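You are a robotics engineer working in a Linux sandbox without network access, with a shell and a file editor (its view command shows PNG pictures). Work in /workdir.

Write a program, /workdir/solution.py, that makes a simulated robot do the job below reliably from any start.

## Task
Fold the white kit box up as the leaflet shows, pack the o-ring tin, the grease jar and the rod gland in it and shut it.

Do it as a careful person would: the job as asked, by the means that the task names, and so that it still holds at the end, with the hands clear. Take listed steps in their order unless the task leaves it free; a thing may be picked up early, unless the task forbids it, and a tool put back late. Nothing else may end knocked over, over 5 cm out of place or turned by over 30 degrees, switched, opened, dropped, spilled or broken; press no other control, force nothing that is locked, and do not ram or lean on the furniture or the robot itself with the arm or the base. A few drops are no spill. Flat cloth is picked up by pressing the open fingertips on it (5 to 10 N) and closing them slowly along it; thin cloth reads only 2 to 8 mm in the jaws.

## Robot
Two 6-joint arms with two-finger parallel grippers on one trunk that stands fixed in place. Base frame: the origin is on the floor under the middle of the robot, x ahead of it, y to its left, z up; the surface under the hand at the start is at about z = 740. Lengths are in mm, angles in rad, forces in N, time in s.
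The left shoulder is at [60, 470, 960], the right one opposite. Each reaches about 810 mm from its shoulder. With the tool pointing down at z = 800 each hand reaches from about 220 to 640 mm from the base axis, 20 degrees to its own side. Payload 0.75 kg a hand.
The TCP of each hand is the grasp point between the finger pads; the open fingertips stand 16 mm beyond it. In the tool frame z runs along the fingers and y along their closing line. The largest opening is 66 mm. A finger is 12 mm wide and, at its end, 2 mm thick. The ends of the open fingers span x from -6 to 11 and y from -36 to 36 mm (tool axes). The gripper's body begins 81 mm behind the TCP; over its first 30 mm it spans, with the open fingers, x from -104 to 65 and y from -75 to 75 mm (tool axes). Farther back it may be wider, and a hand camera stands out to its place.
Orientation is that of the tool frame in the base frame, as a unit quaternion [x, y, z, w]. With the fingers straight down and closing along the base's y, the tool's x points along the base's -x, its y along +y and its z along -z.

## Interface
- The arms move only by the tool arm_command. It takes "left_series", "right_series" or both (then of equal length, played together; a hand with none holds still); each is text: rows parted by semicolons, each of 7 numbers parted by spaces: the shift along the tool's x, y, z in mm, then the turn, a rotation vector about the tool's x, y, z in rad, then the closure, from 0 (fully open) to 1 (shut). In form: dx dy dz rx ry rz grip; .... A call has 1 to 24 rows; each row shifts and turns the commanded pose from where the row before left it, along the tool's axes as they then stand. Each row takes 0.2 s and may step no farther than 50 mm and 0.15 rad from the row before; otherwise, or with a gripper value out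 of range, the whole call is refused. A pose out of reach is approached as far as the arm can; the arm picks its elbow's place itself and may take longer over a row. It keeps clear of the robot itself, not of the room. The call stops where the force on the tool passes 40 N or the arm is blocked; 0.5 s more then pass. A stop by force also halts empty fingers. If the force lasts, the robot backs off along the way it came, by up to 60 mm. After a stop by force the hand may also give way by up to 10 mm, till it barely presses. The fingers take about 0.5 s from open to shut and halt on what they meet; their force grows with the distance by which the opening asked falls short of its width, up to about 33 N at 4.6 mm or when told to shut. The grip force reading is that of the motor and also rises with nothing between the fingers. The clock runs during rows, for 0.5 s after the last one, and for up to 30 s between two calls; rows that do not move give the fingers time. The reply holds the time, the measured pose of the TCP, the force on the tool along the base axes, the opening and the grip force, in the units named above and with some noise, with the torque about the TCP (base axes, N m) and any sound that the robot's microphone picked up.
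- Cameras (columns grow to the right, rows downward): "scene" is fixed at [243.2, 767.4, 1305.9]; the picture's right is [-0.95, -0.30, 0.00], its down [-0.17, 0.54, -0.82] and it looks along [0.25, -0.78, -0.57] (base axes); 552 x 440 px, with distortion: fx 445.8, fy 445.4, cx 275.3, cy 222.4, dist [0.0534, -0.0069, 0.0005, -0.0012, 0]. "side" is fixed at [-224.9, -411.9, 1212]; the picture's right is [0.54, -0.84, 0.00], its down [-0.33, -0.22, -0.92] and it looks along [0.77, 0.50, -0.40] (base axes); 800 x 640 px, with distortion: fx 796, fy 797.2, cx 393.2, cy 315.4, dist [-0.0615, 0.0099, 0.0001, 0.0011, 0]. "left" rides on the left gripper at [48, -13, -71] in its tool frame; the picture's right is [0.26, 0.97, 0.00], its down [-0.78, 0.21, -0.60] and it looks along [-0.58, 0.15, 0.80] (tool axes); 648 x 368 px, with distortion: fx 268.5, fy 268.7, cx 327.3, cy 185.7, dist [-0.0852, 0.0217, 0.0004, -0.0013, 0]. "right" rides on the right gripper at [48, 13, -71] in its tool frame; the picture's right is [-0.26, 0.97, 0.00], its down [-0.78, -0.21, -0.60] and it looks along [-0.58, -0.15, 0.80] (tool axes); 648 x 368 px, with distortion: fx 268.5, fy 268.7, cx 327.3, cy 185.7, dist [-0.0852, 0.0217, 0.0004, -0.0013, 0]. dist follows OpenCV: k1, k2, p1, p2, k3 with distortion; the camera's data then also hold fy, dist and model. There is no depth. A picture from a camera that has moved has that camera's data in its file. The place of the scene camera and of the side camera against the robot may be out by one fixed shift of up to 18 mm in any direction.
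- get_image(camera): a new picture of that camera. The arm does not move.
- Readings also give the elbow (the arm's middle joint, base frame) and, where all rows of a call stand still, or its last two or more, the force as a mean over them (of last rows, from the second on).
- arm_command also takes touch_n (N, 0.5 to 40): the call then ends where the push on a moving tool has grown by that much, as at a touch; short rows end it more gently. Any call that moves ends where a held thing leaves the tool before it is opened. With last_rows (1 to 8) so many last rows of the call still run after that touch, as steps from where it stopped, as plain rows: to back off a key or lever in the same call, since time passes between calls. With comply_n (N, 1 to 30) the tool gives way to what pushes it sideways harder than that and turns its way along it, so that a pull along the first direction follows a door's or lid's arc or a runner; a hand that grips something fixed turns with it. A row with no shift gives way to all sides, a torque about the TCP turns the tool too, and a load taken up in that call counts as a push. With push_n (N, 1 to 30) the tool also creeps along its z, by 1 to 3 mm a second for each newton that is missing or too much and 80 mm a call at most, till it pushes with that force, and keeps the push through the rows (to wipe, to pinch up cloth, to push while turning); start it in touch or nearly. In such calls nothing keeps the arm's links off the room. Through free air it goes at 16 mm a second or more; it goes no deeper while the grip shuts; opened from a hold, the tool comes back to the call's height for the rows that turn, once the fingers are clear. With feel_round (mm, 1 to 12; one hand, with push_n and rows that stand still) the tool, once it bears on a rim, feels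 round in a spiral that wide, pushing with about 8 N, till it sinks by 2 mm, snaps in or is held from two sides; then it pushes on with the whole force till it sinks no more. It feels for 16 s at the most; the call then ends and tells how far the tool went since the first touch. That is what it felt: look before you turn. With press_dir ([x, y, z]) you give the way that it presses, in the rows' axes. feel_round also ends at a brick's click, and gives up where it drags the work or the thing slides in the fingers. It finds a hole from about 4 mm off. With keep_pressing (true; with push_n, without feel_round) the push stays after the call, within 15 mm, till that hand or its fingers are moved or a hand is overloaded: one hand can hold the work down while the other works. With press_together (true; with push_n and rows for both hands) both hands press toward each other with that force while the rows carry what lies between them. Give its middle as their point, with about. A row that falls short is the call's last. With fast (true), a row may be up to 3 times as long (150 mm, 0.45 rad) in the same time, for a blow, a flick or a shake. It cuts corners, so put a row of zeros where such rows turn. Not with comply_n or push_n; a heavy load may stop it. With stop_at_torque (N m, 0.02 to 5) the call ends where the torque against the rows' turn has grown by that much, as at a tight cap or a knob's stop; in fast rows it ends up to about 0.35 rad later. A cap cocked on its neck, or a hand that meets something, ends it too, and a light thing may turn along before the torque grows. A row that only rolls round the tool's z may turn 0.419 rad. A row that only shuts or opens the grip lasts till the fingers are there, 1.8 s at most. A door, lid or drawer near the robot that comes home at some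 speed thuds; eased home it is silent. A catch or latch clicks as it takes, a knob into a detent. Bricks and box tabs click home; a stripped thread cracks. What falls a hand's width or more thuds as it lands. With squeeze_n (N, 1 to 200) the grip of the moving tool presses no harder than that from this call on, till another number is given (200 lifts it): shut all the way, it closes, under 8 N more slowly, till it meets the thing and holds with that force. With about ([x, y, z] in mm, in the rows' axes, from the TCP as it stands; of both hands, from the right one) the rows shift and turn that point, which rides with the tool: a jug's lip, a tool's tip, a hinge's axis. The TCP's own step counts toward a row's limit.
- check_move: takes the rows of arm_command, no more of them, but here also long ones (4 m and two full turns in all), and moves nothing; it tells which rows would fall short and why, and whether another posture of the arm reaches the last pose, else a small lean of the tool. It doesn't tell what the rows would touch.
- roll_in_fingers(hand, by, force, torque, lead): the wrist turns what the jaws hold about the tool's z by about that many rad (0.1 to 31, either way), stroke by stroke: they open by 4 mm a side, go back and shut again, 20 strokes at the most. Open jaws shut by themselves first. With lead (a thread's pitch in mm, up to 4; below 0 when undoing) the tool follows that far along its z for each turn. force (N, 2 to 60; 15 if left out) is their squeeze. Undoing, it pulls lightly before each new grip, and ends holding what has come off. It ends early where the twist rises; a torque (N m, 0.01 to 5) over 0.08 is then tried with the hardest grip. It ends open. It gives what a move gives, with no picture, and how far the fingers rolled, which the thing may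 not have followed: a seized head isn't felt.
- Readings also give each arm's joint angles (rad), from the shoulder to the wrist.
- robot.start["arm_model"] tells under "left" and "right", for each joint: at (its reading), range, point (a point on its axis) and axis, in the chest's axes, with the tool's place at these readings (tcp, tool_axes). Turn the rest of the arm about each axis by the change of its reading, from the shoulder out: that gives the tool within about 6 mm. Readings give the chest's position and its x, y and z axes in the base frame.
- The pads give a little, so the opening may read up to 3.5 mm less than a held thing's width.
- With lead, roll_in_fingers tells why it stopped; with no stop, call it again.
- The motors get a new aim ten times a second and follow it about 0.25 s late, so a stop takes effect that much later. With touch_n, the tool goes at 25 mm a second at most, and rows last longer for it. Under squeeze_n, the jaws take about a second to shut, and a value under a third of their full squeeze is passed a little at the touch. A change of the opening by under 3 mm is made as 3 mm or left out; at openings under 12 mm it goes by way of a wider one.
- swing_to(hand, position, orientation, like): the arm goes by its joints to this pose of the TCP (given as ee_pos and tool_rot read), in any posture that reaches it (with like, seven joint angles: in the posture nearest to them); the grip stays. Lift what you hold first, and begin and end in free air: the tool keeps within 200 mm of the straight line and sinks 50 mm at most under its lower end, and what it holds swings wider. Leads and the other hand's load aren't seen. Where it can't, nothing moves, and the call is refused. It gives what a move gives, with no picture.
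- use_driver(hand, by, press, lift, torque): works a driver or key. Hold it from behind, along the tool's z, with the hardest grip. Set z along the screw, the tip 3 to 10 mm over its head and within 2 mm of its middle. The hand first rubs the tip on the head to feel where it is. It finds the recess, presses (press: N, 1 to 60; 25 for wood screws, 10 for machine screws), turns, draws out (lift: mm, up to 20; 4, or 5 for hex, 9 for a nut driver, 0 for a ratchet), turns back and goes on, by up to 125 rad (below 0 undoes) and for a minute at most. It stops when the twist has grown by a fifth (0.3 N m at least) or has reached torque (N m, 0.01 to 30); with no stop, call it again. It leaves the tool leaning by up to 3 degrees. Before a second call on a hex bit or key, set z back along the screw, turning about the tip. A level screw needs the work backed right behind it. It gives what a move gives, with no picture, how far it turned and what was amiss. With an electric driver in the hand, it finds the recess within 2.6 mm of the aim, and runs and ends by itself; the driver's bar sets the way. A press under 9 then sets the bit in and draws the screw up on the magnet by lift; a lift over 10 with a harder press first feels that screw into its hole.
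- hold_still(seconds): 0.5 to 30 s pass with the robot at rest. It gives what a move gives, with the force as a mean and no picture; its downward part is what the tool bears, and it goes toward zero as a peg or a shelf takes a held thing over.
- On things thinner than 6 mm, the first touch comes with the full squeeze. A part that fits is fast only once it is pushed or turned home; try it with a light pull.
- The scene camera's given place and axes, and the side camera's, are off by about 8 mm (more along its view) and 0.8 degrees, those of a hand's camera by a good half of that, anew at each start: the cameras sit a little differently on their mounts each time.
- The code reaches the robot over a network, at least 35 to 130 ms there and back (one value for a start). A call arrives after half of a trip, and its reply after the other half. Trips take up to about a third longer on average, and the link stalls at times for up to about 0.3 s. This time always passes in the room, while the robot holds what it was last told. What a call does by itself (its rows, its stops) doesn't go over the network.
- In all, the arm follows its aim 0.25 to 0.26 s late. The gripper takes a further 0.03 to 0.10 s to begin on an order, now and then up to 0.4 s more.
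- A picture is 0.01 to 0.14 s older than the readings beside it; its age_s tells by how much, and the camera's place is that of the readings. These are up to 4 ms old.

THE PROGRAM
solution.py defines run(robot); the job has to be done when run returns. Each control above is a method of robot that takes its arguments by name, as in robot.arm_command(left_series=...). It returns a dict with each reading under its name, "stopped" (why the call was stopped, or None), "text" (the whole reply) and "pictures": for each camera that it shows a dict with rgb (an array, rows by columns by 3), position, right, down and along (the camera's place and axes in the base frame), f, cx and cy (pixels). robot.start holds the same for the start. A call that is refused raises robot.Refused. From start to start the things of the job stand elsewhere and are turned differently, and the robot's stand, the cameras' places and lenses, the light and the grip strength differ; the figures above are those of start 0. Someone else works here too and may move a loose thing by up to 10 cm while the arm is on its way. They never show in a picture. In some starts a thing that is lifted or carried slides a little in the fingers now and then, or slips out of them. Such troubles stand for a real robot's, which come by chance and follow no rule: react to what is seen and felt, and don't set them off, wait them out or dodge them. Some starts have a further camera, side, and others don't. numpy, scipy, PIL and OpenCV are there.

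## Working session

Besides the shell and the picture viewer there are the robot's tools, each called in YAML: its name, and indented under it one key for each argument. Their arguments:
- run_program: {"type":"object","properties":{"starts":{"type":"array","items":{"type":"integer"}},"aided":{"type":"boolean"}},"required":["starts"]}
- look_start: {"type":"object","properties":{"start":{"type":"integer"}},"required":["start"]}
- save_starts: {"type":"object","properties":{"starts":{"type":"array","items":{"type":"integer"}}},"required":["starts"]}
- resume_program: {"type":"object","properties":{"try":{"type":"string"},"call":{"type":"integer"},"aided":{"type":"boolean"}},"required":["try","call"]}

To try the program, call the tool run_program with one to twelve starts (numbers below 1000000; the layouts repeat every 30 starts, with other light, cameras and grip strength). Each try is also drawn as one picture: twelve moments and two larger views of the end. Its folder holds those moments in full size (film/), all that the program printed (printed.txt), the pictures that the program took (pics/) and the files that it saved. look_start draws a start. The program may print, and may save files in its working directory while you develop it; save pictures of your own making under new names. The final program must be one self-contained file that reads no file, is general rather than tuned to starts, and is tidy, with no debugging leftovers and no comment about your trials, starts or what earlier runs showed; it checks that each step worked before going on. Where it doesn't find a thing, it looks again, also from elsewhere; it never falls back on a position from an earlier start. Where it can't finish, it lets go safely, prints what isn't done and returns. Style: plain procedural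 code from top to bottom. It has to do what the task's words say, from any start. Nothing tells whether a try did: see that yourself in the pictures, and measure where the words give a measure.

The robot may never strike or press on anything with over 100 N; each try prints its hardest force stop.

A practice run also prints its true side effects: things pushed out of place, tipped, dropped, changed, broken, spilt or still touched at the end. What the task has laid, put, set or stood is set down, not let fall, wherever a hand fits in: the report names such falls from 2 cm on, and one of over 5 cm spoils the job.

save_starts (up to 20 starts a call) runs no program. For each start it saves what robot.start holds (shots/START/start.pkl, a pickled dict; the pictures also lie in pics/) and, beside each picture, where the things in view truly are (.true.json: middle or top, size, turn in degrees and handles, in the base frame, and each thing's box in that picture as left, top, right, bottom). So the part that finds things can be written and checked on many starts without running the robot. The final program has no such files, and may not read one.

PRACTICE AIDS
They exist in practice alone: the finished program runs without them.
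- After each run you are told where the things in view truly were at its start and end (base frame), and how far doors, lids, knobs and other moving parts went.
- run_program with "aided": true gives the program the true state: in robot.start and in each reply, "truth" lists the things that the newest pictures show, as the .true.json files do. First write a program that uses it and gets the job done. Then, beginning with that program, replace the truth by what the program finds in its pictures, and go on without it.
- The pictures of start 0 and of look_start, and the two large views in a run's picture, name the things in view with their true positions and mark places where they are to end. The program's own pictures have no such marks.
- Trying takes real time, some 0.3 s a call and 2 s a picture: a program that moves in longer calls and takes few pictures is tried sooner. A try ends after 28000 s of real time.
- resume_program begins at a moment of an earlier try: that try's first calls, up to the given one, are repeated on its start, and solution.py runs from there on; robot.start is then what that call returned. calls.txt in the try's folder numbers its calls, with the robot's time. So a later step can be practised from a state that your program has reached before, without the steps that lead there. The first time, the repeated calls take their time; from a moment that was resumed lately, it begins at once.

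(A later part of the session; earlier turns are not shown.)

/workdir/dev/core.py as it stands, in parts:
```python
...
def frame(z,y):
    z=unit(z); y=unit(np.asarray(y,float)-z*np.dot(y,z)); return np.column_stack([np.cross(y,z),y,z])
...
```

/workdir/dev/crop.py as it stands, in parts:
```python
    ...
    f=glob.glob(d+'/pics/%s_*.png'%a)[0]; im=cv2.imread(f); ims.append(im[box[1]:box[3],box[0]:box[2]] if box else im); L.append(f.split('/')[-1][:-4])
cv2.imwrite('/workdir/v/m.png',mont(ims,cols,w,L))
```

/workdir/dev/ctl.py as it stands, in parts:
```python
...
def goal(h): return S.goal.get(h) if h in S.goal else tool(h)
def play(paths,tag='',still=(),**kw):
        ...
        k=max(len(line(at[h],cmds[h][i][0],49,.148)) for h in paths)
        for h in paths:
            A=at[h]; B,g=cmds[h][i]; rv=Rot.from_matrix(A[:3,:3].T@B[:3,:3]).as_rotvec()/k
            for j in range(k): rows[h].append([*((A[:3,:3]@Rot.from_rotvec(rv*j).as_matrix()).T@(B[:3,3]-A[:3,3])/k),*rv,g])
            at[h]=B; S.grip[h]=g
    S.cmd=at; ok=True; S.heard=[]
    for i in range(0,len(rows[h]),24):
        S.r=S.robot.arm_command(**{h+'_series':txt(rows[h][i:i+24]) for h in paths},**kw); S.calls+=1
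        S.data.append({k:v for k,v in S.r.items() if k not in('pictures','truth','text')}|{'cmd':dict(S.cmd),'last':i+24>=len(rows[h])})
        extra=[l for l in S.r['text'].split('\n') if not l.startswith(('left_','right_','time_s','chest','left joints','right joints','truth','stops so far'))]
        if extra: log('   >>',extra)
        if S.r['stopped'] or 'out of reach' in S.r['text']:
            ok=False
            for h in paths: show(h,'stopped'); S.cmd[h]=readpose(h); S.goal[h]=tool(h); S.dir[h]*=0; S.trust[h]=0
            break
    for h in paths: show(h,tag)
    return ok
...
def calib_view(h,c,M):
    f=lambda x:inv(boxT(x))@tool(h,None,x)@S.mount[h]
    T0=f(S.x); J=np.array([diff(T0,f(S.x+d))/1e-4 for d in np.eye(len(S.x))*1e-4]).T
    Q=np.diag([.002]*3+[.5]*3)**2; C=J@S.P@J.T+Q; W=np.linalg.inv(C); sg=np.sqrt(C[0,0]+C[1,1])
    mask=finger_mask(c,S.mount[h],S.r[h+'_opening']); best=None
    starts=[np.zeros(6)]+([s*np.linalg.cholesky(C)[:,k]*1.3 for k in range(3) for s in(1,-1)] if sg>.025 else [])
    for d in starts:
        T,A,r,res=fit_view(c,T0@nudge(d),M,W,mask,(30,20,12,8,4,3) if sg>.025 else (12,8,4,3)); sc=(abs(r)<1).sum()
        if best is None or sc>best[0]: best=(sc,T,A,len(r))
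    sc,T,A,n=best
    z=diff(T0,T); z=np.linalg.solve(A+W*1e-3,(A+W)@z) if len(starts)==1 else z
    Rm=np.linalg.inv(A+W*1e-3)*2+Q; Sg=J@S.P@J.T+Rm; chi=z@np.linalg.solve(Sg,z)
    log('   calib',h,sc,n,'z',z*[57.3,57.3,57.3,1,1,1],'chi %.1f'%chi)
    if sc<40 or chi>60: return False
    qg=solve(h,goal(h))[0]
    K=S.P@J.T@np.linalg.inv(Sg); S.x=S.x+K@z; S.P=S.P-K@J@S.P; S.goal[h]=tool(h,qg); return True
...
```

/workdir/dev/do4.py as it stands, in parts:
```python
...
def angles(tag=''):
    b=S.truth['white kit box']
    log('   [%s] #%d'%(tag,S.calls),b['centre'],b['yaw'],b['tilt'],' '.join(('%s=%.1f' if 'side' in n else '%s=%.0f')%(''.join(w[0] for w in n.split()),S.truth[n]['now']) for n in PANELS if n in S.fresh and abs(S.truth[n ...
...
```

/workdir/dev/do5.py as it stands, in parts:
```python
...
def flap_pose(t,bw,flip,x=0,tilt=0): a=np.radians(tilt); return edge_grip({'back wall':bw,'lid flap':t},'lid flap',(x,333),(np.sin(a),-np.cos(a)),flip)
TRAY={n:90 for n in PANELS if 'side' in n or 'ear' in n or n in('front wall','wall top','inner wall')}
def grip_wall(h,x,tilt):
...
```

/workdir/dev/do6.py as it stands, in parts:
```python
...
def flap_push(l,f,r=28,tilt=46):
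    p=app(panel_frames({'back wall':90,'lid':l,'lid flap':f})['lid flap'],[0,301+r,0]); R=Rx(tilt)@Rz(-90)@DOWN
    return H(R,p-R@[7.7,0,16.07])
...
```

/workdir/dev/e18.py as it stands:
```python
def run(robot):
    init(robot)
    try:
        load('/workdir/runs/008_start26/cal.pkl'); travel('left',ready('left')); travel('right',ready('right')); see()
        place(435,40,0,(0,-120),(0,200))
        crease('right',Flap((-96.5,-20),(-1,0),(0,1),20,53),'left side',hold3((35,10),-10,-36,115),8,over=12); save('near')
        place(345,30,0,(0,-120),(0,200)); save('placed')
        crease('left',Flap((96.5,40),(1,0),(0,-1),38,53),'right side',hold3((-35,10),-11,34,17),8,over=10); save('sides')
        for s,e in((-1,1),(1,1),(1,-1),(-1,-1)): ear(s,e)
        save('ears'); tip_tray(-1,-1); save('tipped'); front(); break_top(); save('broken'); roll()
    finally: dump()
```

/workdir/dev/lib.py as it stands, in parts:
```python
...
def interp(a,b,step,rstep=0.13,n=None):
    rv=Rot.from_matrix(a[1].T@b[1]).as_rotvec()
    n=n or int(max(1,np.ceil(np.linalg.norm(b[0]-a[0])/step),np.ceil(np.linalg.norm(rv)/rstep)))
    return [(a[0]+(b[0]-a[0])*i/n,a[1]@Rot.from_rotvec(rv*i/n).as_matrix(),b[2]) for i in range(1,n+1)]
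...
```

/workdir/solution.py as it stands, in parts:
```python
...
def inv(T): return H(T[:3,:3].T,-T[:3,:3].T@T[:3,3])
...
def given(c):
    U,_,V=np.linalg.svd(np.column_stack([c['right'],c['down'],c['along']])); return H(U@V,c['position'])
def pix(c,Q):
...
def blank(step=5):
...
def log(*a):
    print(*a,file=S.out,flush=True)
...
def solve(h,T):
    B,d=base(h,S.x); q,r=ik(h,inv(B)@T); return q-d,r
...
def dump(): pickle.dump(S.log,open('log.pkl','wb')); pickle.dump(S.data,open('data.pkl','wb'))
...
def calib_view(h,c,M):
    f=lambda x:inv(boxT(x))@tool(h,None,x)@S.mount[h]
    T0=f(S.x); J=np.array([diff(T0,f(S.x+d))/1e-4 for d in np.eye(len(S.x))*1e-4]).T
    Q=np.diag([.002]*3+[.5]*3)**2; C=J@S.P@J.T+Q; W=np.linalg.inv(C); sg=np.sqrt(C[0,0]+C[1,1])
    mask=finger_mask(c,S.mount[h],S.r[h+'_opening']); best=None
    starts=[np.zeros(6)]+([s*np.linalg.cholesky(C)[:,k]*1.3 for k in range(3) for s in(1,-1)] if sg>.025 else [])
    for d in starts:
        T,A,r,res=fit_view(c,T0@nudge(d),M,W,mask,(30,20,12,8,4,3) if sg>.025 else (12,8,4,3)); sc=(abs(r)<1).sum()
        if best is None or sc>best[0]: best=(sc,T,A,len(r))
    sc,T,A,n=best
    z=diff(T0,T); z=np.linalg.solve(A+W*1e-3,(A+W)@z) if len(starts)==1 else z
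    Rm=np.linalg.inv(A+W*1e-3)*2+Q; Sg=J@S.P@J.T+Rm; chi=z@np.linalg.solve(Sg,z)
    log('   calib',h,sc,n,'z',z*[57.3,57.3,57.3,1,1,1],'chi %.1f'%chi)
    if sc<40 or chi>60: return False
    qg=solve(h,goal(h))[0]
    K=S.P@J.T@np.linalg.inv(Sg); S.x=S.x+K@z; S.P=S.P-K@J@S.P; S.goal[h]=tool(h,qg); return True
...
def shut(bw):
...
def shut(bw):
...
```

```bash
mkdir -p /workdir/src; cd /workdir; cat > src/a_geom.py <<'E'
"""Fold the white kit box, pack the o-ring tin, the grease jar and the rod gland in it, and shut it.

Lengths are in mm, angles in degrees (joints in rad), forces in N; a pose is a 4x4 matrix.
The box frame lies on the table under the middle of the box's floor, with y toward the lid.
"""
from types import SimpleNamespace

import cv2
import numpy as np
from scipy.ndimage import map_coordinates
from scipy.spatial.transform import Rotation

S = SimpleNamespace()       # what is known of the robot and the things; filled by begin()


class Failed(Exception):
    """A move was cut short or a step did not work; the step can be tried again."""


class GiveUp(Exception):
    """A step cannot be finished."""


# ---------------------------------------------------------------- geometry

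TABLE = 740.0
UP = np.array([0.0, 0.0, 1.0])
DOWN = np.diag([-1.0, 1.0, -1.0])       # the tool pointing down, closing along y


def turn(axis, angle):
    return Rotation.from_rotvec(np.asarray(axis, float) * np.radians(angle)).as_matrix()


def rx(angle):
    return turn((1, 0, 0), angle)


def ry(angle):
    return turn((0, 1, 0), angle)


def rz(angle):
    return turn((0, 0, 1), angle)


def unit(v):
    return np.asarray(v, float) / np.linalg.norm(v)


def polar(angle):
    return np.array([np.cos(np.radians(angle)), np.sin(np.radians(angle))])


def pose(R, p):
    T = np.eye(4)
    T[:3, :3], T[:3, 3] = R, p
    return T


def shift(x=0.0, y=0.0, z=0.0):
    return pose(np.eye(3), (x, y, z))


def about(point, R):
    return pose(R, np.asarray(point, float) - R @ point)


def inverse(T):
    return pose(T[:3, :3].T, -T[:3, :3].T @ T[:3, 3])


def apply(T, points):
    return np.asarray(points, float) @ T[:3, :3].T + T[:3, 3]


def nudge(x):
    """The small pose change given by a rotation vector (rad) and a shift."""
    return pose(Rotation.from_rotvec(x[:3]).as_matrix(), x[3:6])


def between(A, B):
    """The nudge that takes pose A to pose B."""
    D = inverse(A) @ B
    return np.r_[Rotation.from_matrix(D[:3, :3]).as_rotvec(), D[:3, 3]]


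def on_table(x, y, yaw):
    return pose(rz(yaw), (x, y, TABLE))


def pointing(z, y):
    """Tool axes with the fingers along z, closing along y as nearly as can be."""
    z = unit(z)
    y = unit(y - z * np.dot(y, z))
    return np.column_stack([np.cross(y, z), y, z])


def leaning(heading, tilt=0.0, roll=0.0):
    """Tool axes with the fingers tilted from straight down toward a heading."""
    return rz(heading) @ ry(-tilt) @ rz(roll) @ DOWN


def line(A, B, step, turn_step=0.11):
    """Poses from A (left out) to B, at most a step apart."""
    spin, way = between(A, B)[:3], B[:3, 3] - A[:3, 3]
    n = int(max(1, np.ceil(np.linalg.norm(way) / step), np.ceil(np.linalg.norm(spin) / turn_step)))
    return [pose(A[:3, :3] @ Rotation.from_rotvec(spin * u).as_matrix(), A[:3, 3] + way * u)
            for u in np.arange(1, n + 1) / n]


# ---------------------------------------------------------------- the box and what goes in it

CARD = 2.7                  # thickness
WALL = 53.0                 # height of the walls
SIDE_X, END_Y = 96.5, 86.6  # the floor's creases
WALL_Y = -83.2              # middle of the rolled front wall

# name: diameter, height, place in the box
ITEMS = {'o-ring tin': (53, 23, (-50, -8)), 'grease jar': (41, 24, (3, 14)), 'rod gland': (45, 22, (52, -8))}


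def side(s):
    return 'right side' if s > 0 else 'left side'


def ear(s, e):
    return ('right' if s > 0 else 'left') + (' back ear' if e > 0 else ' front ear')


def wing(s):
    return 'right lid wing' if s > 0 else 'left lid wing'


def make_panels():
    """name: parent panel, a point on its crease, the way outward from it, its outline; all as laid flat."""
    def both(half):
        return np.r_[half, np.array(half)[::-1] * (-1, 1)]

    panels = {
        'floor': (None, (0, 0), (1, 0), both([(SIDE_X, -END_Y), (SIDE_X, END_Y)])),
        'front wall': ('floor', (0, -END_Y), (0, -1), both([(97.8, -139.5), (97.8, -END_Y)])),
        'wall top': ('front wall', (0, -139.5), (0, -1), both([(94.1, -146.4), (94.1, -139.5)])),
        'inner wall': ('wall top', (0, -146.4), (0, -1), both(
            [(35, -198.4), (38, -201.4), (68, -201.4), (71, -198.4), (91.4, -198.4), (94.1, -146.4)])),
        'back wall': ('floor', (0, END_Y), (0, 1), both([(SIDE_X, END_Y), (SIDE_X, 139.4)])),
        'lid': ('back wall', (0, 139.4), (0, 1), both([(91.5, 139.4), (91.5, 301)])),
        'lid flap': ('lid', (0, 301), (0, 1), both([(85.6, 301), (74.7, 344.8)]))}
    for s in (1, -1):
        outline = np.array([(SIDE_X, -83.3), (149.5, -83.3), (149.5, 83.3), (SIDE_X, 83.3)])
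        panels[side(s)] = ('floor', (SIDE_X * s, 0), (s, 0), outline * (s, 1))
        outline = np.array([(99.3, 83.3), (147.5, 83.3), (147.5, 123), (138, 143), (99.3, 143)])
        for e in (1, -1):
            panels[ear(s, e)] = (side(s), (123 * s, 83.3 * e), (0, e), outline * (s, e))
        outline = np.array([(91.5, 143), (104.7, 150.2), (115.6, 159.9), (123.6, 171), (130.9, 184.5),
                            (136, 195.7), (135.3, 276.7), (91.5, 293.9)])
        panels[wing(s)] = ('lid', (91.5 * s, 220), (s, 0), outline * (s, 1))
    return panels


PANELS = make_panels()


def panel_pose(name, angles):
    """What takes a panel from where it lies flat to where the creases' angles put it, in the box frame."""
    parent, point, outward, _ = PANELS[name]
    if parent is None:
        return np.eye(4)
    R = turn((outward[1], -outward[0], 0), angles.get(name, 0.0))
    return panel_pose(parent, angles) @ about((*point, CARD / 2), R)
E
cat > src/b_arm.py <<'E'


# ---------------------------------------------------------------- the arms

HANDS = ('left', 'right')
SHOULDER = {'left': np.array([60.0, 470.0, 960.0]), 'right': np.array([60.0, -470.0, 960.0])}
UPPER_ARM, FOREARM, HAND, ELBOW_OFFSET = 305.9, 300.0, 199.8, 0.1958
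OPEN = 66.0
TIP = np.array([2.8, 0.0, 16.07])       # between the fingertips, in the tool frame
TIP_WIDTH = 9.8

# The joints are soft: how far each trails its aim through friction and gravity, and its stiffness (N mm/rad).
FRICTION = np.radians([0.13, 0.45, 0.5, 0.15, 0.22, 0.1])
LOAD_FRICTION = np.radians([0, 0.38, 0, 0, 0, 0])
SAG = np.radians([0, 0.57, 0.22, 0, 0.4, 0])
STIFFNESS = np.array([150, 200, 170, 60, 85, 40]) * 1e3


def other(hand):
    return 'left' if hand == 'right' else 'right'


def forward(hand, q):
    s = 1 if hand == 'right' else -1
    a = np.degrees(q + (0, ELBOW_OFFSET, -ELBOW_OFFSET, 0, 0, 0))
    upper = rz(s * a[0]) @ ry(a[1])
    fore = upper @ ry(a[2])
    R = fore @ rz(s * a[3]) @ ry(a[4]) @ rz(s * a[5])
    return pose(R, SHOULDER[hand] + UPPER_ARM * upper[:, 2] + FOREARM * fore[:, 2] + HAND * R[:, 2])


def stretch(hand, T):
    """How far the wrist is from the shoulder at a pose of the tool."""
    return np.linalg.norm(T[:3, 3] - HAND * T[:3, 2] - SHOULDER[hand])


def backward(hand, T):
    s = 1 if hand == 'right' else -1
    w = T[:3, 3] - HAND * T[:3, 2] - SHOULDER[hand]
    d = min(np.linalg.norm(w), UPPER_ARM + FOREARM - 0.1)
    swing = np.arctan2(w[1], w[0])
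    lift = np.arctan2(np.hypot(w[0], w[1]), w[2])
    lift -= np.arccos((UPPER_ARM ** 2 + d * d - FOREARM ** 2) / (2 * UPPER_ARM * d))
    bend = np.pi - np.arccos((UPPER_ARM ** 2 + FOREARM ** 2 - d * d) / (2 * UPPER_ARM * FOREARM))
    M = (rz(np.degrees(swing)) @ ry(np.degrees(lift + bend))).T @ T[:3, :3]
    return np.array([s * swing, lift - ELBOW_OFFSET, bend + ELBOW_OFFSET, s * np.arctan2(M[1, 2], M[0, 2]),
                     np.arccos(np.clip(M[2, 2], -1, 1)), s * np.arctan2(M[2, 1], -M[2, 0])])


def heading(hand, point):
    return np.degrees(np.arctan2(point[1] - SHOULDER[hand][1], point[0] - SHOULDER[hand][0]))


def joints(hand):
    return np.array(S.reply[hand + '_joint angles'])[[0, 1, 3, 4, 5, 6]]


def read_pose(hand):
    return pose(Rotation.from_quat(S.reply[hand + '_tool_rot']).as_matrix(), S.reply[hand + '_ee_pos'])


def arm_errors(hand, errors=None):
    """The calibration of an arm: where it truly stands, and the offsets of its joints."""
    e = (S.errors if errors is None else errors)[12 * HANDS.index(hand):]
    return shift(*SHOULDER[hand]) @ nudge(e[6:12]) @ shift(*-SHOULDER[hand]), e[:6]


def tool_at(hand, q, errors=None):
    stand, offsets = arm_errors(hand, errors)
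    return stand @ forward(hand, q + offsets)


def tool(hand, errors=None):
    """Where the tool truly is. The read pose has finer steps than the joints' readings, so it is used too."""
    q = joints(hand)
    return tool_at(hand, q, errors) @ inverse(forward(hand, q)) @ read_pose(hand)


def joints_for(hand, T):
    stand, offsets = arm_errors(hand)
    return backward(hand, inverse(stand) @ T) - offsets


def lead(hand, q, force=None):
    """How far the joints' aim must run ahead for them to rest at q while the fingertips push with a force."""
    slope = q[1] + q[2]
    wrist = np.sin(slope) * np.cos(q[4]) + np.cos(slope) * np.sin(q[4]) * np.cos(q[3])
    elbow = np.sin(slope) + 0.25 * wrist
    load = np.array([0, 1.4 * np.sin(q[1] + ELBOW_OFFSET) + elbow, elbow, 0, wrist, 0])
    ahead = (FRICTION + LOAD_FRICTION * abs(load)) * S.drift[hand] - SAG * load
    if force is not None and force.any():
        tip = apply(forward(hand, q), TIP)
        ahead += [(apply(forward(hand, q + d), TIP) - tip) @ force / 1e-5 for d in np.eye(6) * 1e-5] / STIFFNESS
    return ahead


def felt_command(hand):
    """The commanded pose that would explain where the free arm rests."""
    q = joints(hand)
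    return forward(hand, q + lead(hand, q)) @ inverse(forward(hand, q)) @ read_pose(hand)


def start_afresh(hand):
    """After a stop the arm holds still where it is, and earlier commands no longer count."""
    S.drift[hand] = np.zeros(6)
    S.command[hand], S.goal[hand], S.trust[hand] = felt_command(hand), tool(hand), 0


def send(series, **options):
    """One arm_command. series: hand -> rows of (shift, turn, opening)."""
    text = {hand + '_series': '; '.join(' '.join('%.5f' % v for v in (*r[:6], 1 - r[6] / OPEN)) for r in rows)
            for hand, rows in series.items()}
    S.reply = S.robot.arm_command(**text, **options)
    S.clicks += S.reply['text'].count('click')


def row(T, opening, force=(0, 0, 0)):
    """A point of a path: the tool's pose, the jaws' opening and the force to push with."""
    return T, opening, np.array(force, float)


def steps_to(hand, start, path):
    """The commanded poses that bring the soft arm along a path of true poses."""
    before, commands = joints_for(hand, start), []
    for T, _, force in path:
        q = joints_for(hand, T)
        if stretch(hand, T) > 603 or abs(q[5]) > 3.05:
            raise Failed('a pose is out of reach')
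        S.drift[hand] = np.clip(S.drift[hand] + (q - before) / np.radians(0.1), -1, 1)
        commands.append(forward(hand, q + lead(hand, q, force)))
        before = q
    return commands


def play(paths, yielding=False):
    """Move along paths (hand -> rows, base frame). With yielding, what the jaws hold may give way."""
    count = max(len(path) for path in paths.values())
    paths = {hand: path + path[-1:] * (count - len(path)) for hand, path in paths.items()}
    commands = {hand: steps_to(hand, S.goal[hand], path) for hand, path in paths.items()}
    series = {hand: [] for hand in paths}
    for i in range(count):
        parts = max(len(line(S.command[hand], commands[hand][i], 49, 0.148)) for hand in paths)
        for hand, path in paths.items():
            step = between(S.command[hand], commands[hand][i]) / parts
            series[hand] += [(*Rotation.from_rotvec(-j * step[:3]).apply(step[3:]), *step[:3], path[i][1])
                             for j in range(parts)]
            S.command[hand], S.goal[hand], S.opening[hand] = commands[hand][i], path[i][0], path[i][1]
    for i in range(0, len(series[hand]), 24):
        send({hand: rows[i:i + 24] for hand, rows in series.items()})
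        if S.reply['stopped'] or 'out of reach' in S.reply['text']:
            for hand, rows in series.items():
                start_afresh(hand)
                S.opening[hand] = rows[i][6]
            if not (yielding and 'held thing' in str(S.reply['stopped'])):
                raise Failed(S.reply['stopped'] or 'a pose is out of reach')
            return


def jaws(hand, opening, rows=3, **options):
    """Work the jaws with the arm at rest; gives the opening that they reach."""
    send({hand: [(0, 0, 0, 0, 0, 0, opening)] * rows}, **options)
    S.opening[hand] = opening
    return S.reply[hand + '_opening']


def wait(seconds):
    S.reply = S.robot.hold_still(seconds=seconds)


def move(hand, poses, step=15, settle=0):
    """Go in straight lines through poses."""
    path, last = [], S.goal[hand]
    for T in poses:
        path += [row(P, S.opening[hand]) for P in line(last, T, step)]
        last = T
    play({hand: path + path[-1:] * settle})


def travel(goals, opening=None):
    """Go through free air by the joints (goals: hand -> pose), and learn from where the arms come to rest."""
    paths = {}
    for hand, T in goals.items():
        a, b = joints_for(hand, S.goal[hand]), joints_for(hand, T)
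        n = int(max(1, np.ceil(max(abs(b - a) / (0.07, 0.07, 0.09, 0.11, 0.11, 0.12)))))
        width = S.opening[hand] if opening is None else opening
        paths[hand] = [row(tool_at(hand, a + (b - a) * min(1, i / n)), width) for i in range(1, n + 2)]
    play(paths)
    for hand in goals:
        if abs(S.drift[hand][:3]).min() > 0.99:
            S.trust[hand] = min(S.trust[hand] + 1, 4)
            S.command[hand] = S.command[hand] @ nudge(between(S.command[hand], felt_command(hand)) / S.trust[hand])


def raised(T, height):
    return shift(z=height) @ T


def backed(T, distance):
    return T @ shift(z=-distance)
E
cat > dev/rv.py <<'E'
import pickle,sys
for f in('a_geom','b_arm'): exec(open(f'/workdir/src/{f}.py').read())
old={}
for f in('core','vis'): exec(open(f'/workdir/dev/{f}.py').read(),old)
d=pickle.load(open('/workdir/shots/26/start.pkl','rb'))
def pts(B,ang):
    return np.vstack([apply(B@panel_pose(n,ang),np.c_[P[3],np.zeros(len(P[3]))]) for n,P in PANELS.items() if len(P[3])<9]+[apply(B@panel_pose('inner wall',ang),[[90,-198,0],[-90,-198,0]])])
tray={n:90 for n in PANELS if 'side' in n or 'ear' in n}; tr2=tray|{'front wall':90,'wall top':90,'inner wall':90}
sets=[pts(on_table(435,40,0),{}),pts(on_table(345,30,0),{'left side':88}),pts(on_table(345,30,0),tray),pts(on_table(355,55,-15),tr2|{'back wall':33}),pts(on_table(365,-10,-15),tr2|{'back wall':90,'lid':90,'lid flap':90})]
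items=np.array([(x,y,750) for x in(260,450,640) for y in(-370,-200,0)])
for h in HANDS:
    c=d['pictures'][h]; M=old['mount0'](h); mask=old['finger_mask'](c,M,66); dist=cv2.distanceTransform(np.pad(~mask,1).astype(np.uint8),cv2.DIST_L2,3)[1:-1,1:-1]
    s=1 if h=='left' else -1; P=np.vstack(sets+([items]*6 if h=='right' else []))
    def ev(v):
        T=pose(leaning(*v[3:]),v[:3]); q=np.degrees(backward(h,T)); C=T@M; u=old['project'](c,C,P); ok=(u>=0).all(1)&(u<[647,367]).all(1)
        cov=np.zeros(len(P)); cov[ok]=np.minimum(dist[u[ok,1].astype(int),u[ok,0].astype(int)]/10,1)
        pen=max(0,q[4]-112)+max(0,35-q[4])+max(0,250-stretch(h,T))/3+max(0,stretch(h,T)-480)/3+max(0,abs(q[3])-70)/2+max(0,q[2]-135)
        return cov.mean()*100-pen-np.linalg.norm(C[:3,3]-[380,50,760])/15,cov.mean(),q,C[:3,3],T,u
    rng=np.random.default_rng(0); lo=np.array([230,240 if s>0 else -420,960,-110,-40,-60]); hi=np.array([420,480 if s>0 else -200,1120,110,30,60]); b=(-1e9,)
    for i in range(5000):
        v=rng.uniform(lo,hi) if i<2500 else np.clip(b[-1]+rng.normal(size=6)*(hi-lo)*.04,lo,hi); e=ev(v)
        if e[0]>b[0]: b=(*e,v)
    print(h,np.round(b[-1]),'cov %.2f'%b[1],'q',np.round(b[2]),'cam',np.round(b[3]),stretch(h,b[4]),(b[4]@M)[:3,:3].T.round(2))
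    im=np.where(mask[...,None],60,200).astype(np.uint8).repeat(3,2)
    for i,u in enumerate(b[5]): cv2.circle(im,tuple(np.clip(u,-999,999).astype(int)),2,(255,0,0) if i<len(sets[0]) else (0,0,255) if i<5*len(sets[0]) else (0,150,0),-1)
    cv2.imwrite(f'/workdir/v/rv_{h}.png',im)
cv2.imwrite('/workdir/v/m.png',np.hstack([cv2.imread(f'/workdir/v/rv_{h}.png') for h in HANDS]))
E
python3 dev/rv.py
```

```text
left [246. 278. 960. -89.  -8.  20.] cov 0.92 q [ 50. -10. 121.  -5.  75. -17.] cam [ 217.  307. 1036.] 350.07334242037365 [[ 0.8  0.6  0.1]
 [ 0.5 -0.7  0.5]
 [ 0.3 -0.4 -0.9]]
right [ 259. -347.  998.   22.    5.   56.] cov 0.98 q [ 32. -26. 127.  -1.  74. -45.] cam [ 231. -394. 1065.] 320.87134762227925 [[-0.9  0.5 -0.1]
 [ 0.3  0.7  0.7]
 [ 0.3  0.6 -0.8]]
```

View /workdir/v/m.png

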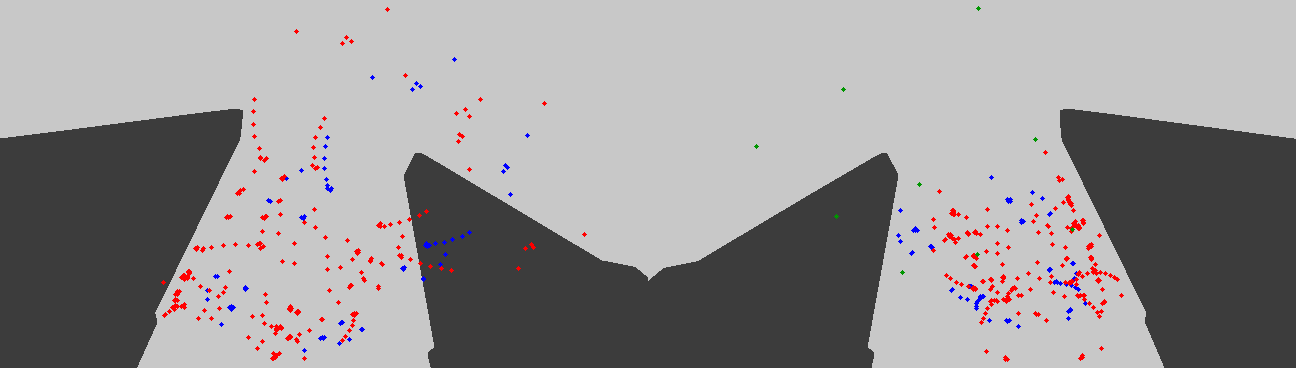

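```bash
cd /workdir; sed -i "s/P=np.vstack(sets+(\[items\]\*6 if h=='right' else \[\]))/P=np.vstack(sets)/; s/240 if s>0 else -420,960/260 if s>0 else -290,990/; s/\[420,480 if s>0 else -200,1120/[420,480 if s>0 else -200,1060/; s/lo=np.array(\[230/lo=np.array([260/" dev/rv.py; python3 dev/rv.py
```

```text
left [ 337.  350. 1058.  -82.    8.  -18.] cov 0.96 q [ 18. -14. 105.   7.  84. -83.] cam [ 331.  410. 1121.] 412.4384364044298 [[ 1.   0.1  0. ]
 [ 0.1 -0.7  0.7]
 [ 0.1 -0.7 -0.7]]
right [ 282. -200.  990.   61.   14.   28.] cov 0.98 q [ 49.  -9. 114.   3.  61. -41.] cam [ 261. -261. 1048.] 376.9946847775788 [[-1.   0.3 -0.1]
 [ 0.1  0.6  0.8]
 [ 0.2  0.7 -0.6]]
```

View /workdir/v/m.png

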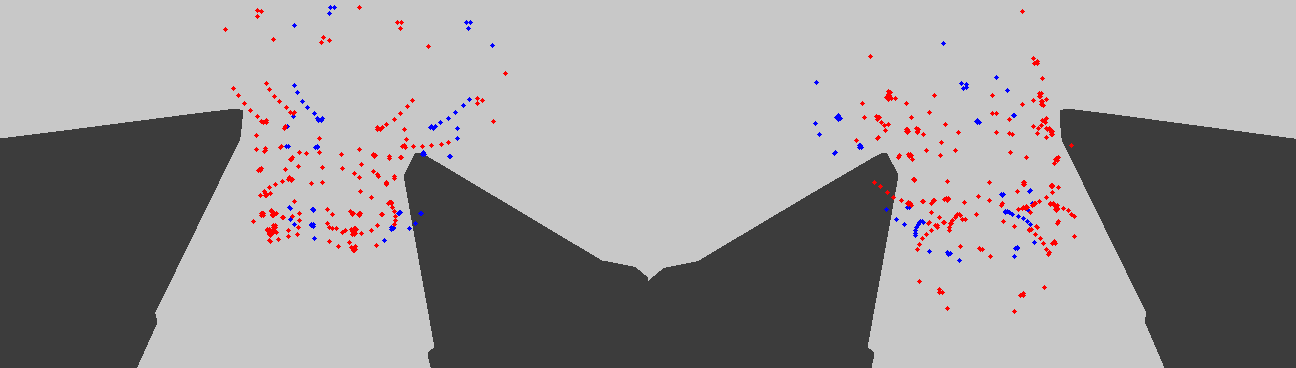

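```bash
cd /workdir; cat > src/c_see.py <<'E'


# ---------------------------------------------------------------- cameras

def camera_pose(picture):
    """The camera's pose as given with its picture."""
    U, _, V = np.linalg.svd(np.column_stack([picture['right'], picture['down'], picture['along']]))
    return pose(U @ V, picture['position'])


def project(picture, camera, points):
    """Pixels of points, for a camera at a pose in the points' frame."""
    P = apply(inverse(camera), points)
    depth = np.maximum(P[..., 2], 1e-3)
    x, y = P[..., 0] / depth, P[..., 1] / depth
    k1, k2, p1, p2, k3 = picture['dist']
    r = np.minimum(x * x + y * y, 3)
    k = 1 + k1 * r + k2 * r ** 2 + k3 * r ** 3
    return np.stack([picture['f'] * (x * k + 2 * p1 * x * y + p2 * (r + 2 * x * x)) + picture['cx'],
                     picture['fy'] * (y * k + 2 * p2 * x * y + p1 * (r + 2 * y * y)) + picture['cy']], -1)


def sample(image, pixels, outside=np.nan):
    return map_coordinates(image, [pixels[..., 1], pixels[..., 0]], order=1, cval=outside)


def edge_normals(picture, camera, points, along, outward):
    """Pixels of points on edges, and the edges' outward normals in the picture."""
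    u = project(picture, camera, points)
    t = project(picture, camera, points + 0.3 * along) - u
    n = t[:, ::-1] * (1, -1) / (np.linalg.norm(t, axis=1, keepdims=True) + 1e-12)
    return u, n * np.sign(((project(picture, camera, points + 0.3 * outward) - u) * n).sum(1))[:, None]


def robust_fit(residuals, x, steps, prior, scale, rounds):
    """Gauss-Newton from x with a prior (an inverse covariance) about zero; gives x, what the data say of it,
    and the residuals."""
    for _ in range(rounds):
        r = residuals(x)
        J = np.array([(residuals(x + d) - r) / d.sum() for d in np.diag(steps)]).T
        w = 1 / (1 + (r / (2 * scale)) ** 2) / scale ** 2
        information = J.T @ (J * w[:, None])
        x = x - np.linalg.solve(information + prior, J.T @ (w * r) + prior @ x)
    return x, information, residuals(x)


NUDGE_STEPS = [1e-4] * 3 + [0.01] * 3


def nominal_mount(hand):
    s = 1 if hand == 'left' else -1
    return pose(rz(90 - s * 14.85) @ rx(-36.65), (48, -13 * s, -71))


def fit_mount(hand, picture):
    """The hand camera's pose in the tool frame, from the outlines of the open fingers; and how well they fit."""
    y = OPEN / 2
    edges = [((0, y, 16.07), (5.6, y, 16.07), (0, 0, 1)), ((-2.8, y + 0.2, 14.07), (-16.3, y + 3.9, -23.9), (-1, 0, 0)),
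             ((8.3, y + 3.36, 13.07), (13.4, y + 14, -11.9), (1, 1, 0))]
    edges = np.r_[edges, np.array(edges) * (1, -1, 1)]
    points, along, outward = np.array([(a + (b - a) * u, unit(b - a), n) for a, b, n in edges
                                       for u in np.linspace(0, 1, 10)]).transpose(1, 0, 2)
    grey = cv2.GaussianBlur(picture['rgb'].astype(np.float32).mean(2), (0, 0), 0.6)
    mount, x = nominal_mount(hand), np.zeros(6)
    for reach in (30, 22, 15, 8, 4, 2, 2):
        u, n = edge_normals(picture, mount @ nudge(x), points, along, outward)
        offsets = np.arange(-reach - 2, reach + 2.01, 0.25)
        profile = sample(grey, u[:, None] + n[:, None] * offsets[:, None], 0)
        rise = np.where(profile[:, :-16] > 75, 0, profile[:, 12:-4] - profile[:, 4:-12])
        found, seen = u + n * offsets[8:-8][rise.argmax(1)][:, None], rise.max(1) > 25
        x, _, r = robust_fit(lambda x: ((project(picture, mount @ nudge(x), points) - found) * n).sum(1)[seen],
                             x, NUDGE_STEPS, np.diag([200.0] * 3 + [0.28] * 3) ** 2, reach / 5, 3)
    return mount @ nudge(x), np.sum(abs(r) < 0.8) / len(points)


def finger_mask(picture, mount, opening):
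    """The pixels that a hand's own fingers cover."""
    tip = [(-2.1, 0, 16), (7.7, 0, 16), (7.7, 2, 16), (-2.1, 2, 16), (-22, 5, -40), (19, 5, -40), (19, 26, -40),
           (-22, 26, -40)]
    root = [(x, y, z) for x in (-26, 21) for y, z in ((5, -40), (28, -40), (28, -62), (4, -62))]
    mask = np.zeros(picture['rgb'].shape[:2], np.uint8)
    for part in (tip, root):
        for s in (1, -1):
            corners = (np.array(part) + (0, opening / 2, 0)) * (1, s, 1)
            points = np.array([a + (b - a) * u for a in corners for b in corners for u in (0, 0.25, 0.5)])
            pixels = np.clip(project(picture, mount, points), -3000, 3000).astype(np.int32)
            cv2.fillConvexPoly(mask, cv2.convexHull(pixels), 1)
    return cv2.dilate(mask, np.ones((5, 5))) > 0


def take_picture(name):
    return dict(S.robot.get_image(camera=name)['pictures'][name])


# ---------------------------------------------------------------- calibrating the arms on the flat blank

RIM, SLIT, CREASE = range(3)
BLANK_RIM = [[(0, -198.4), (35, -198.4)], [(38, -201.4), (68, -201.4)], [(71, -198.4), (91.4, -198.4), (94.1, -143)],
             [(99.5, -143), (138.5, -143), (148, -123), (147.7, -83.3)], [(149.5, -83.3), (149.5, 83.3)],
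             [(147.3, 83.3), (147, 123.5), (137.3, 143), (104, 143)],
             [(104.7, 150.2), (115.6, 159.9), (123.6, 171), (130.9, 184.5), (136, 195.7), (135.3, 276.7), (91.5, 293.9)],
             [(85.6, 303), (74.7, 344.8), (0, 344.8)]]
BLANK_SLITS = [[(38, -79.7), (68, -79.7)], [(99, -88), (99, -136)], [(97.7, 88), (97.7, 136)]]
BLANK_CREASES = [[(96.2, -75), (96.2, 75)], [(0, 86.4), (90, 86.4)], [(103, 83.2), (143, 83.2)],
                 [(103, -82.6), (143, -82.6)], [(0, 139.4), (85, 139.4)], [(91, 152), (91, 288)], [(0, 300.2), (80, 300.2)]]


def blank_marks():
    """Points on the lines of the flat blank, with each line's direction, outward normal and kind."""
    marks = []
    for kind, chains in enumerate((BLANK_RIM, BLANK_SLITS, BLANK_CREASES)):
        for a, b in (pair for chain in chains for pair in zip(np.array(chain), np.array(chain[1:]))):
            length, t = np.linalg.norm(b - a), unit(b - a)
            n = max(1, int((length - 3) / 5))
            for u in (np.arange(n) - (n - 1) / 2) * 5 + length / 2:
                marks += [(*((a + t * u) * (s, 1)), CARD, t[1] * s, -t[0], 0, kind) for s in (1, -1)]
    marks = np.array(marks)
    return marks[:, :3], np.cross(UP, marks[:, 3:6]), marks[:, 3:6], marks[:, 6].astype(int)


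def find_marks(picture, light, camera, marks, reach):
    """Search across each mark of the blank for its line in the picture: where, the normal, and whether found."""
    points, along, outward, kind = marks
    u, n = edge_normals(picture, camera, points, along, outward)
    offsets = np.arange(-reach - 5, reach + 5.01, 0.5)
    pixels = u[:, None] + n[:, None] * offsets[:, None]
    profile = np.mean([sample(light, pixels + (n[:, ::-1] * (k, -k))[:, None]) for k in (-1.5, 0, 1.5)], 0)

    def at(*steps):
        return np.mean([profile[:, 10 + k:len(offsets) - 10 + k] for k in steps], 0)

    beside = np.minimum(at(-10), at(10))
    rim = np.where(at(-6) > 0.72, at(-2) - at(2), 0) / 0.13
    slit = np.where(beside > 0.72, beside - at(-2, 0, 2), 0) / 0.13
    groove = at(-3, -1, 1, 3)
    crease = np.where((groove > 0.65) & (abs(at(-10) - at(10)) < 0.06), at(-10, -9, 9, 10) - groove, 0) / 0.03
    score = np.nan_to_num(np.choose(kind[:, None], [rim, slit, crease])) * np.isfinite(at(-10, 0, 10))
    offsets, each = offsets[10:-10], np.arange(len(points))
    best = (score * (1 - 0.3 * (offsets / reach) ** 2)).argmax(1)
    seen = (score[each, best] > 1) & (best > 0) & (best < len(offsets) - 1) & (apply(inverse(camera), points)[:, 2] > 20)
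    best = np.clip(best, 1, len(offsets) - 2)
    best = np.clip(best - 1 + np.argmax([score[each, best + k] for k in (-1, 0, 1)], 0), 1, len(offsets) - 2)
    a, b, c = (score[each, best + k] for k in (-1, 0, 1))
    offset = offsets[best] + 0.5 * np.clip((a - c) / (2 * (a - 2 * b + c) - 1e-9), -0.5, 0.5)
    return u + n * offset[:, None], n, seen & (a > 0) & (c > 0)


def fit_blank(picture, light, camera, prior, reaches):
    """The camera's pose over the flat blank, what the picture says of it, and how many marks fit."""
    marks, x = blank_marks(), np.zeros(6)
    for reach in reaches:
        found, n, seen = find_marks(picture, light, camera @ nudge(x), marks, reach)
        seen &= (marks[3] != CREASE) | (reach <= 8)
        points, found, n = marks[0][seen], found[seen], (n * np.where(marks[3] == CREASE, 0.5, 1)[:, None])[seen]
        x, information, r = robust_fit(lambda x: ((project(picture, camera @ nudge(x), points) - found) * n).sum(1),
                                       x, NUDGE_STEPS, prior, max(0.6, reach / 3), 2)
    return camera @ nudge(x), information, np.sum(abs(r) < 1)


def box_state():
    return np.array([np.arctan2(S.box[1, 0], S.box[0, 0]), S.box[0, 3], S.box[1, 3]])


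def box_at(state):
    return on_table(state[1], state[2], np.degrees(state[0]))


def learn_from_blank(hand):
    """One Kalman step on the arms' errors and the blank's place, from a picture of the flat blank."""
    picture = take_picture(hand)
    blue = cv2.GaussianBlur(picture['rgb'][..., 2].astype(np.float32), (0, 0), 0.7)
    light = np.where(finger_mask(picture, S.mount[hand], S.reply[hand + '_opening']), np.nan, blue / np.percentile(blue, 92))

    def camera(x):
        return inverse(box_at(x[24:])) @ tool(hand, x[:24]) @ S.mount[hand]

    x = np.r_[S.errors, box_state()]
    expected = camera(x)
    J = np.array([between(expected, camera(x + d)) / 1e-4 for d in np.eye(len(x)) * 1e-4]).T
    noise = np.diag([0.002] * 3 + [0.5] * 3) ** 2
    spread = J @ S.doubt @ J.T + noise
    prior, wide = np.linalg.inv(spread), spread[0, 0] + spread[1, 1] > 0.025 ** 2
    starts = [np.zeros(6)] + [s * np.linalg.cholesky(spread)[:, k] for k in range(3 * wide) for s in (1.3, -1.3)]
    reaches = (30, 20, 12, 8, 4, 3) if wide else (12, 8, 4, 3)
    fits = [fit_blank(picture, light, expected @ nudge(d), prior, reaches) for d in starts]
    seen, information, count = max(fits, key=lambda fit: fit[2])
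    surprise = between(expected, seen)
    if not wide:
        surprise = np.linalg.solve(information + prior * 1e-3, (information + prior) @ surprise)
    spread = spread + 2 * np.linalg.inv(information + prior * 1e-3)
    misfit = surprise @ np.linalg.solve(spread, surprise)
    note('calib', hand, count, surprise * (57.3, 57.3, 57.3, 1, 1, 1), 'chi %.1f' % misfit)
    if count < 40 or misfit > 60:
        return False
    aim = joints_for(hand, S.goal[hand])
    gain = S.doubt @ J.T @ np.linalg.inv(spread)
    x = x + gain @ surprise
    S.errors, S.box, S.doubt = x[:24], box_at(x[24:]), S.doubt - gain @ J @ S.doubt
    S.goal[hand] = tool_at(hand, aim)
    return True
E
cat > src/e_steps.py <<'E'


# ---------------------------------------------------------------- moves that many steps share

# Where the hands wait, with the box in view between their open fingers.
READY = {'left': pose(leaning(-80, 3, -15), (330, 320, 1050)), 'right': pose(leaning(58, 9, 25), (282, -210, 1005))}

# Where on the table (x, y, turn) the arms reach best for each part of the job.
NEAR_SIDE_PLACE, TRAY_PLACE, LID_PLACE, PACKING_PLACE = (435, 40, 0), (345, 30, 0), (355, 55, -15), (365, -10, -15)


def until(done, step, what, tries=4):
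    """Do a step and look, as often as it takes to work."""
    for _ in range(tries):
        if done():
            return
        try:
            step()
        except Failed as reason:
            print('%s: %s; trying again' % (what, reason))
            let_go()
        look()
    if not done():
        raise GiveUp(what)


def withdraw(*hands):
    """Straight up, then to the waiting poses."""
    for hand in hands:
        move(hand, [raised(S.goal[hand], max(15, TABLE + 120 - S.goal[hand][2, 3]))], 20)
    travel({hand: READY[hand] for hand in hands}, OPEN)


def let_go():
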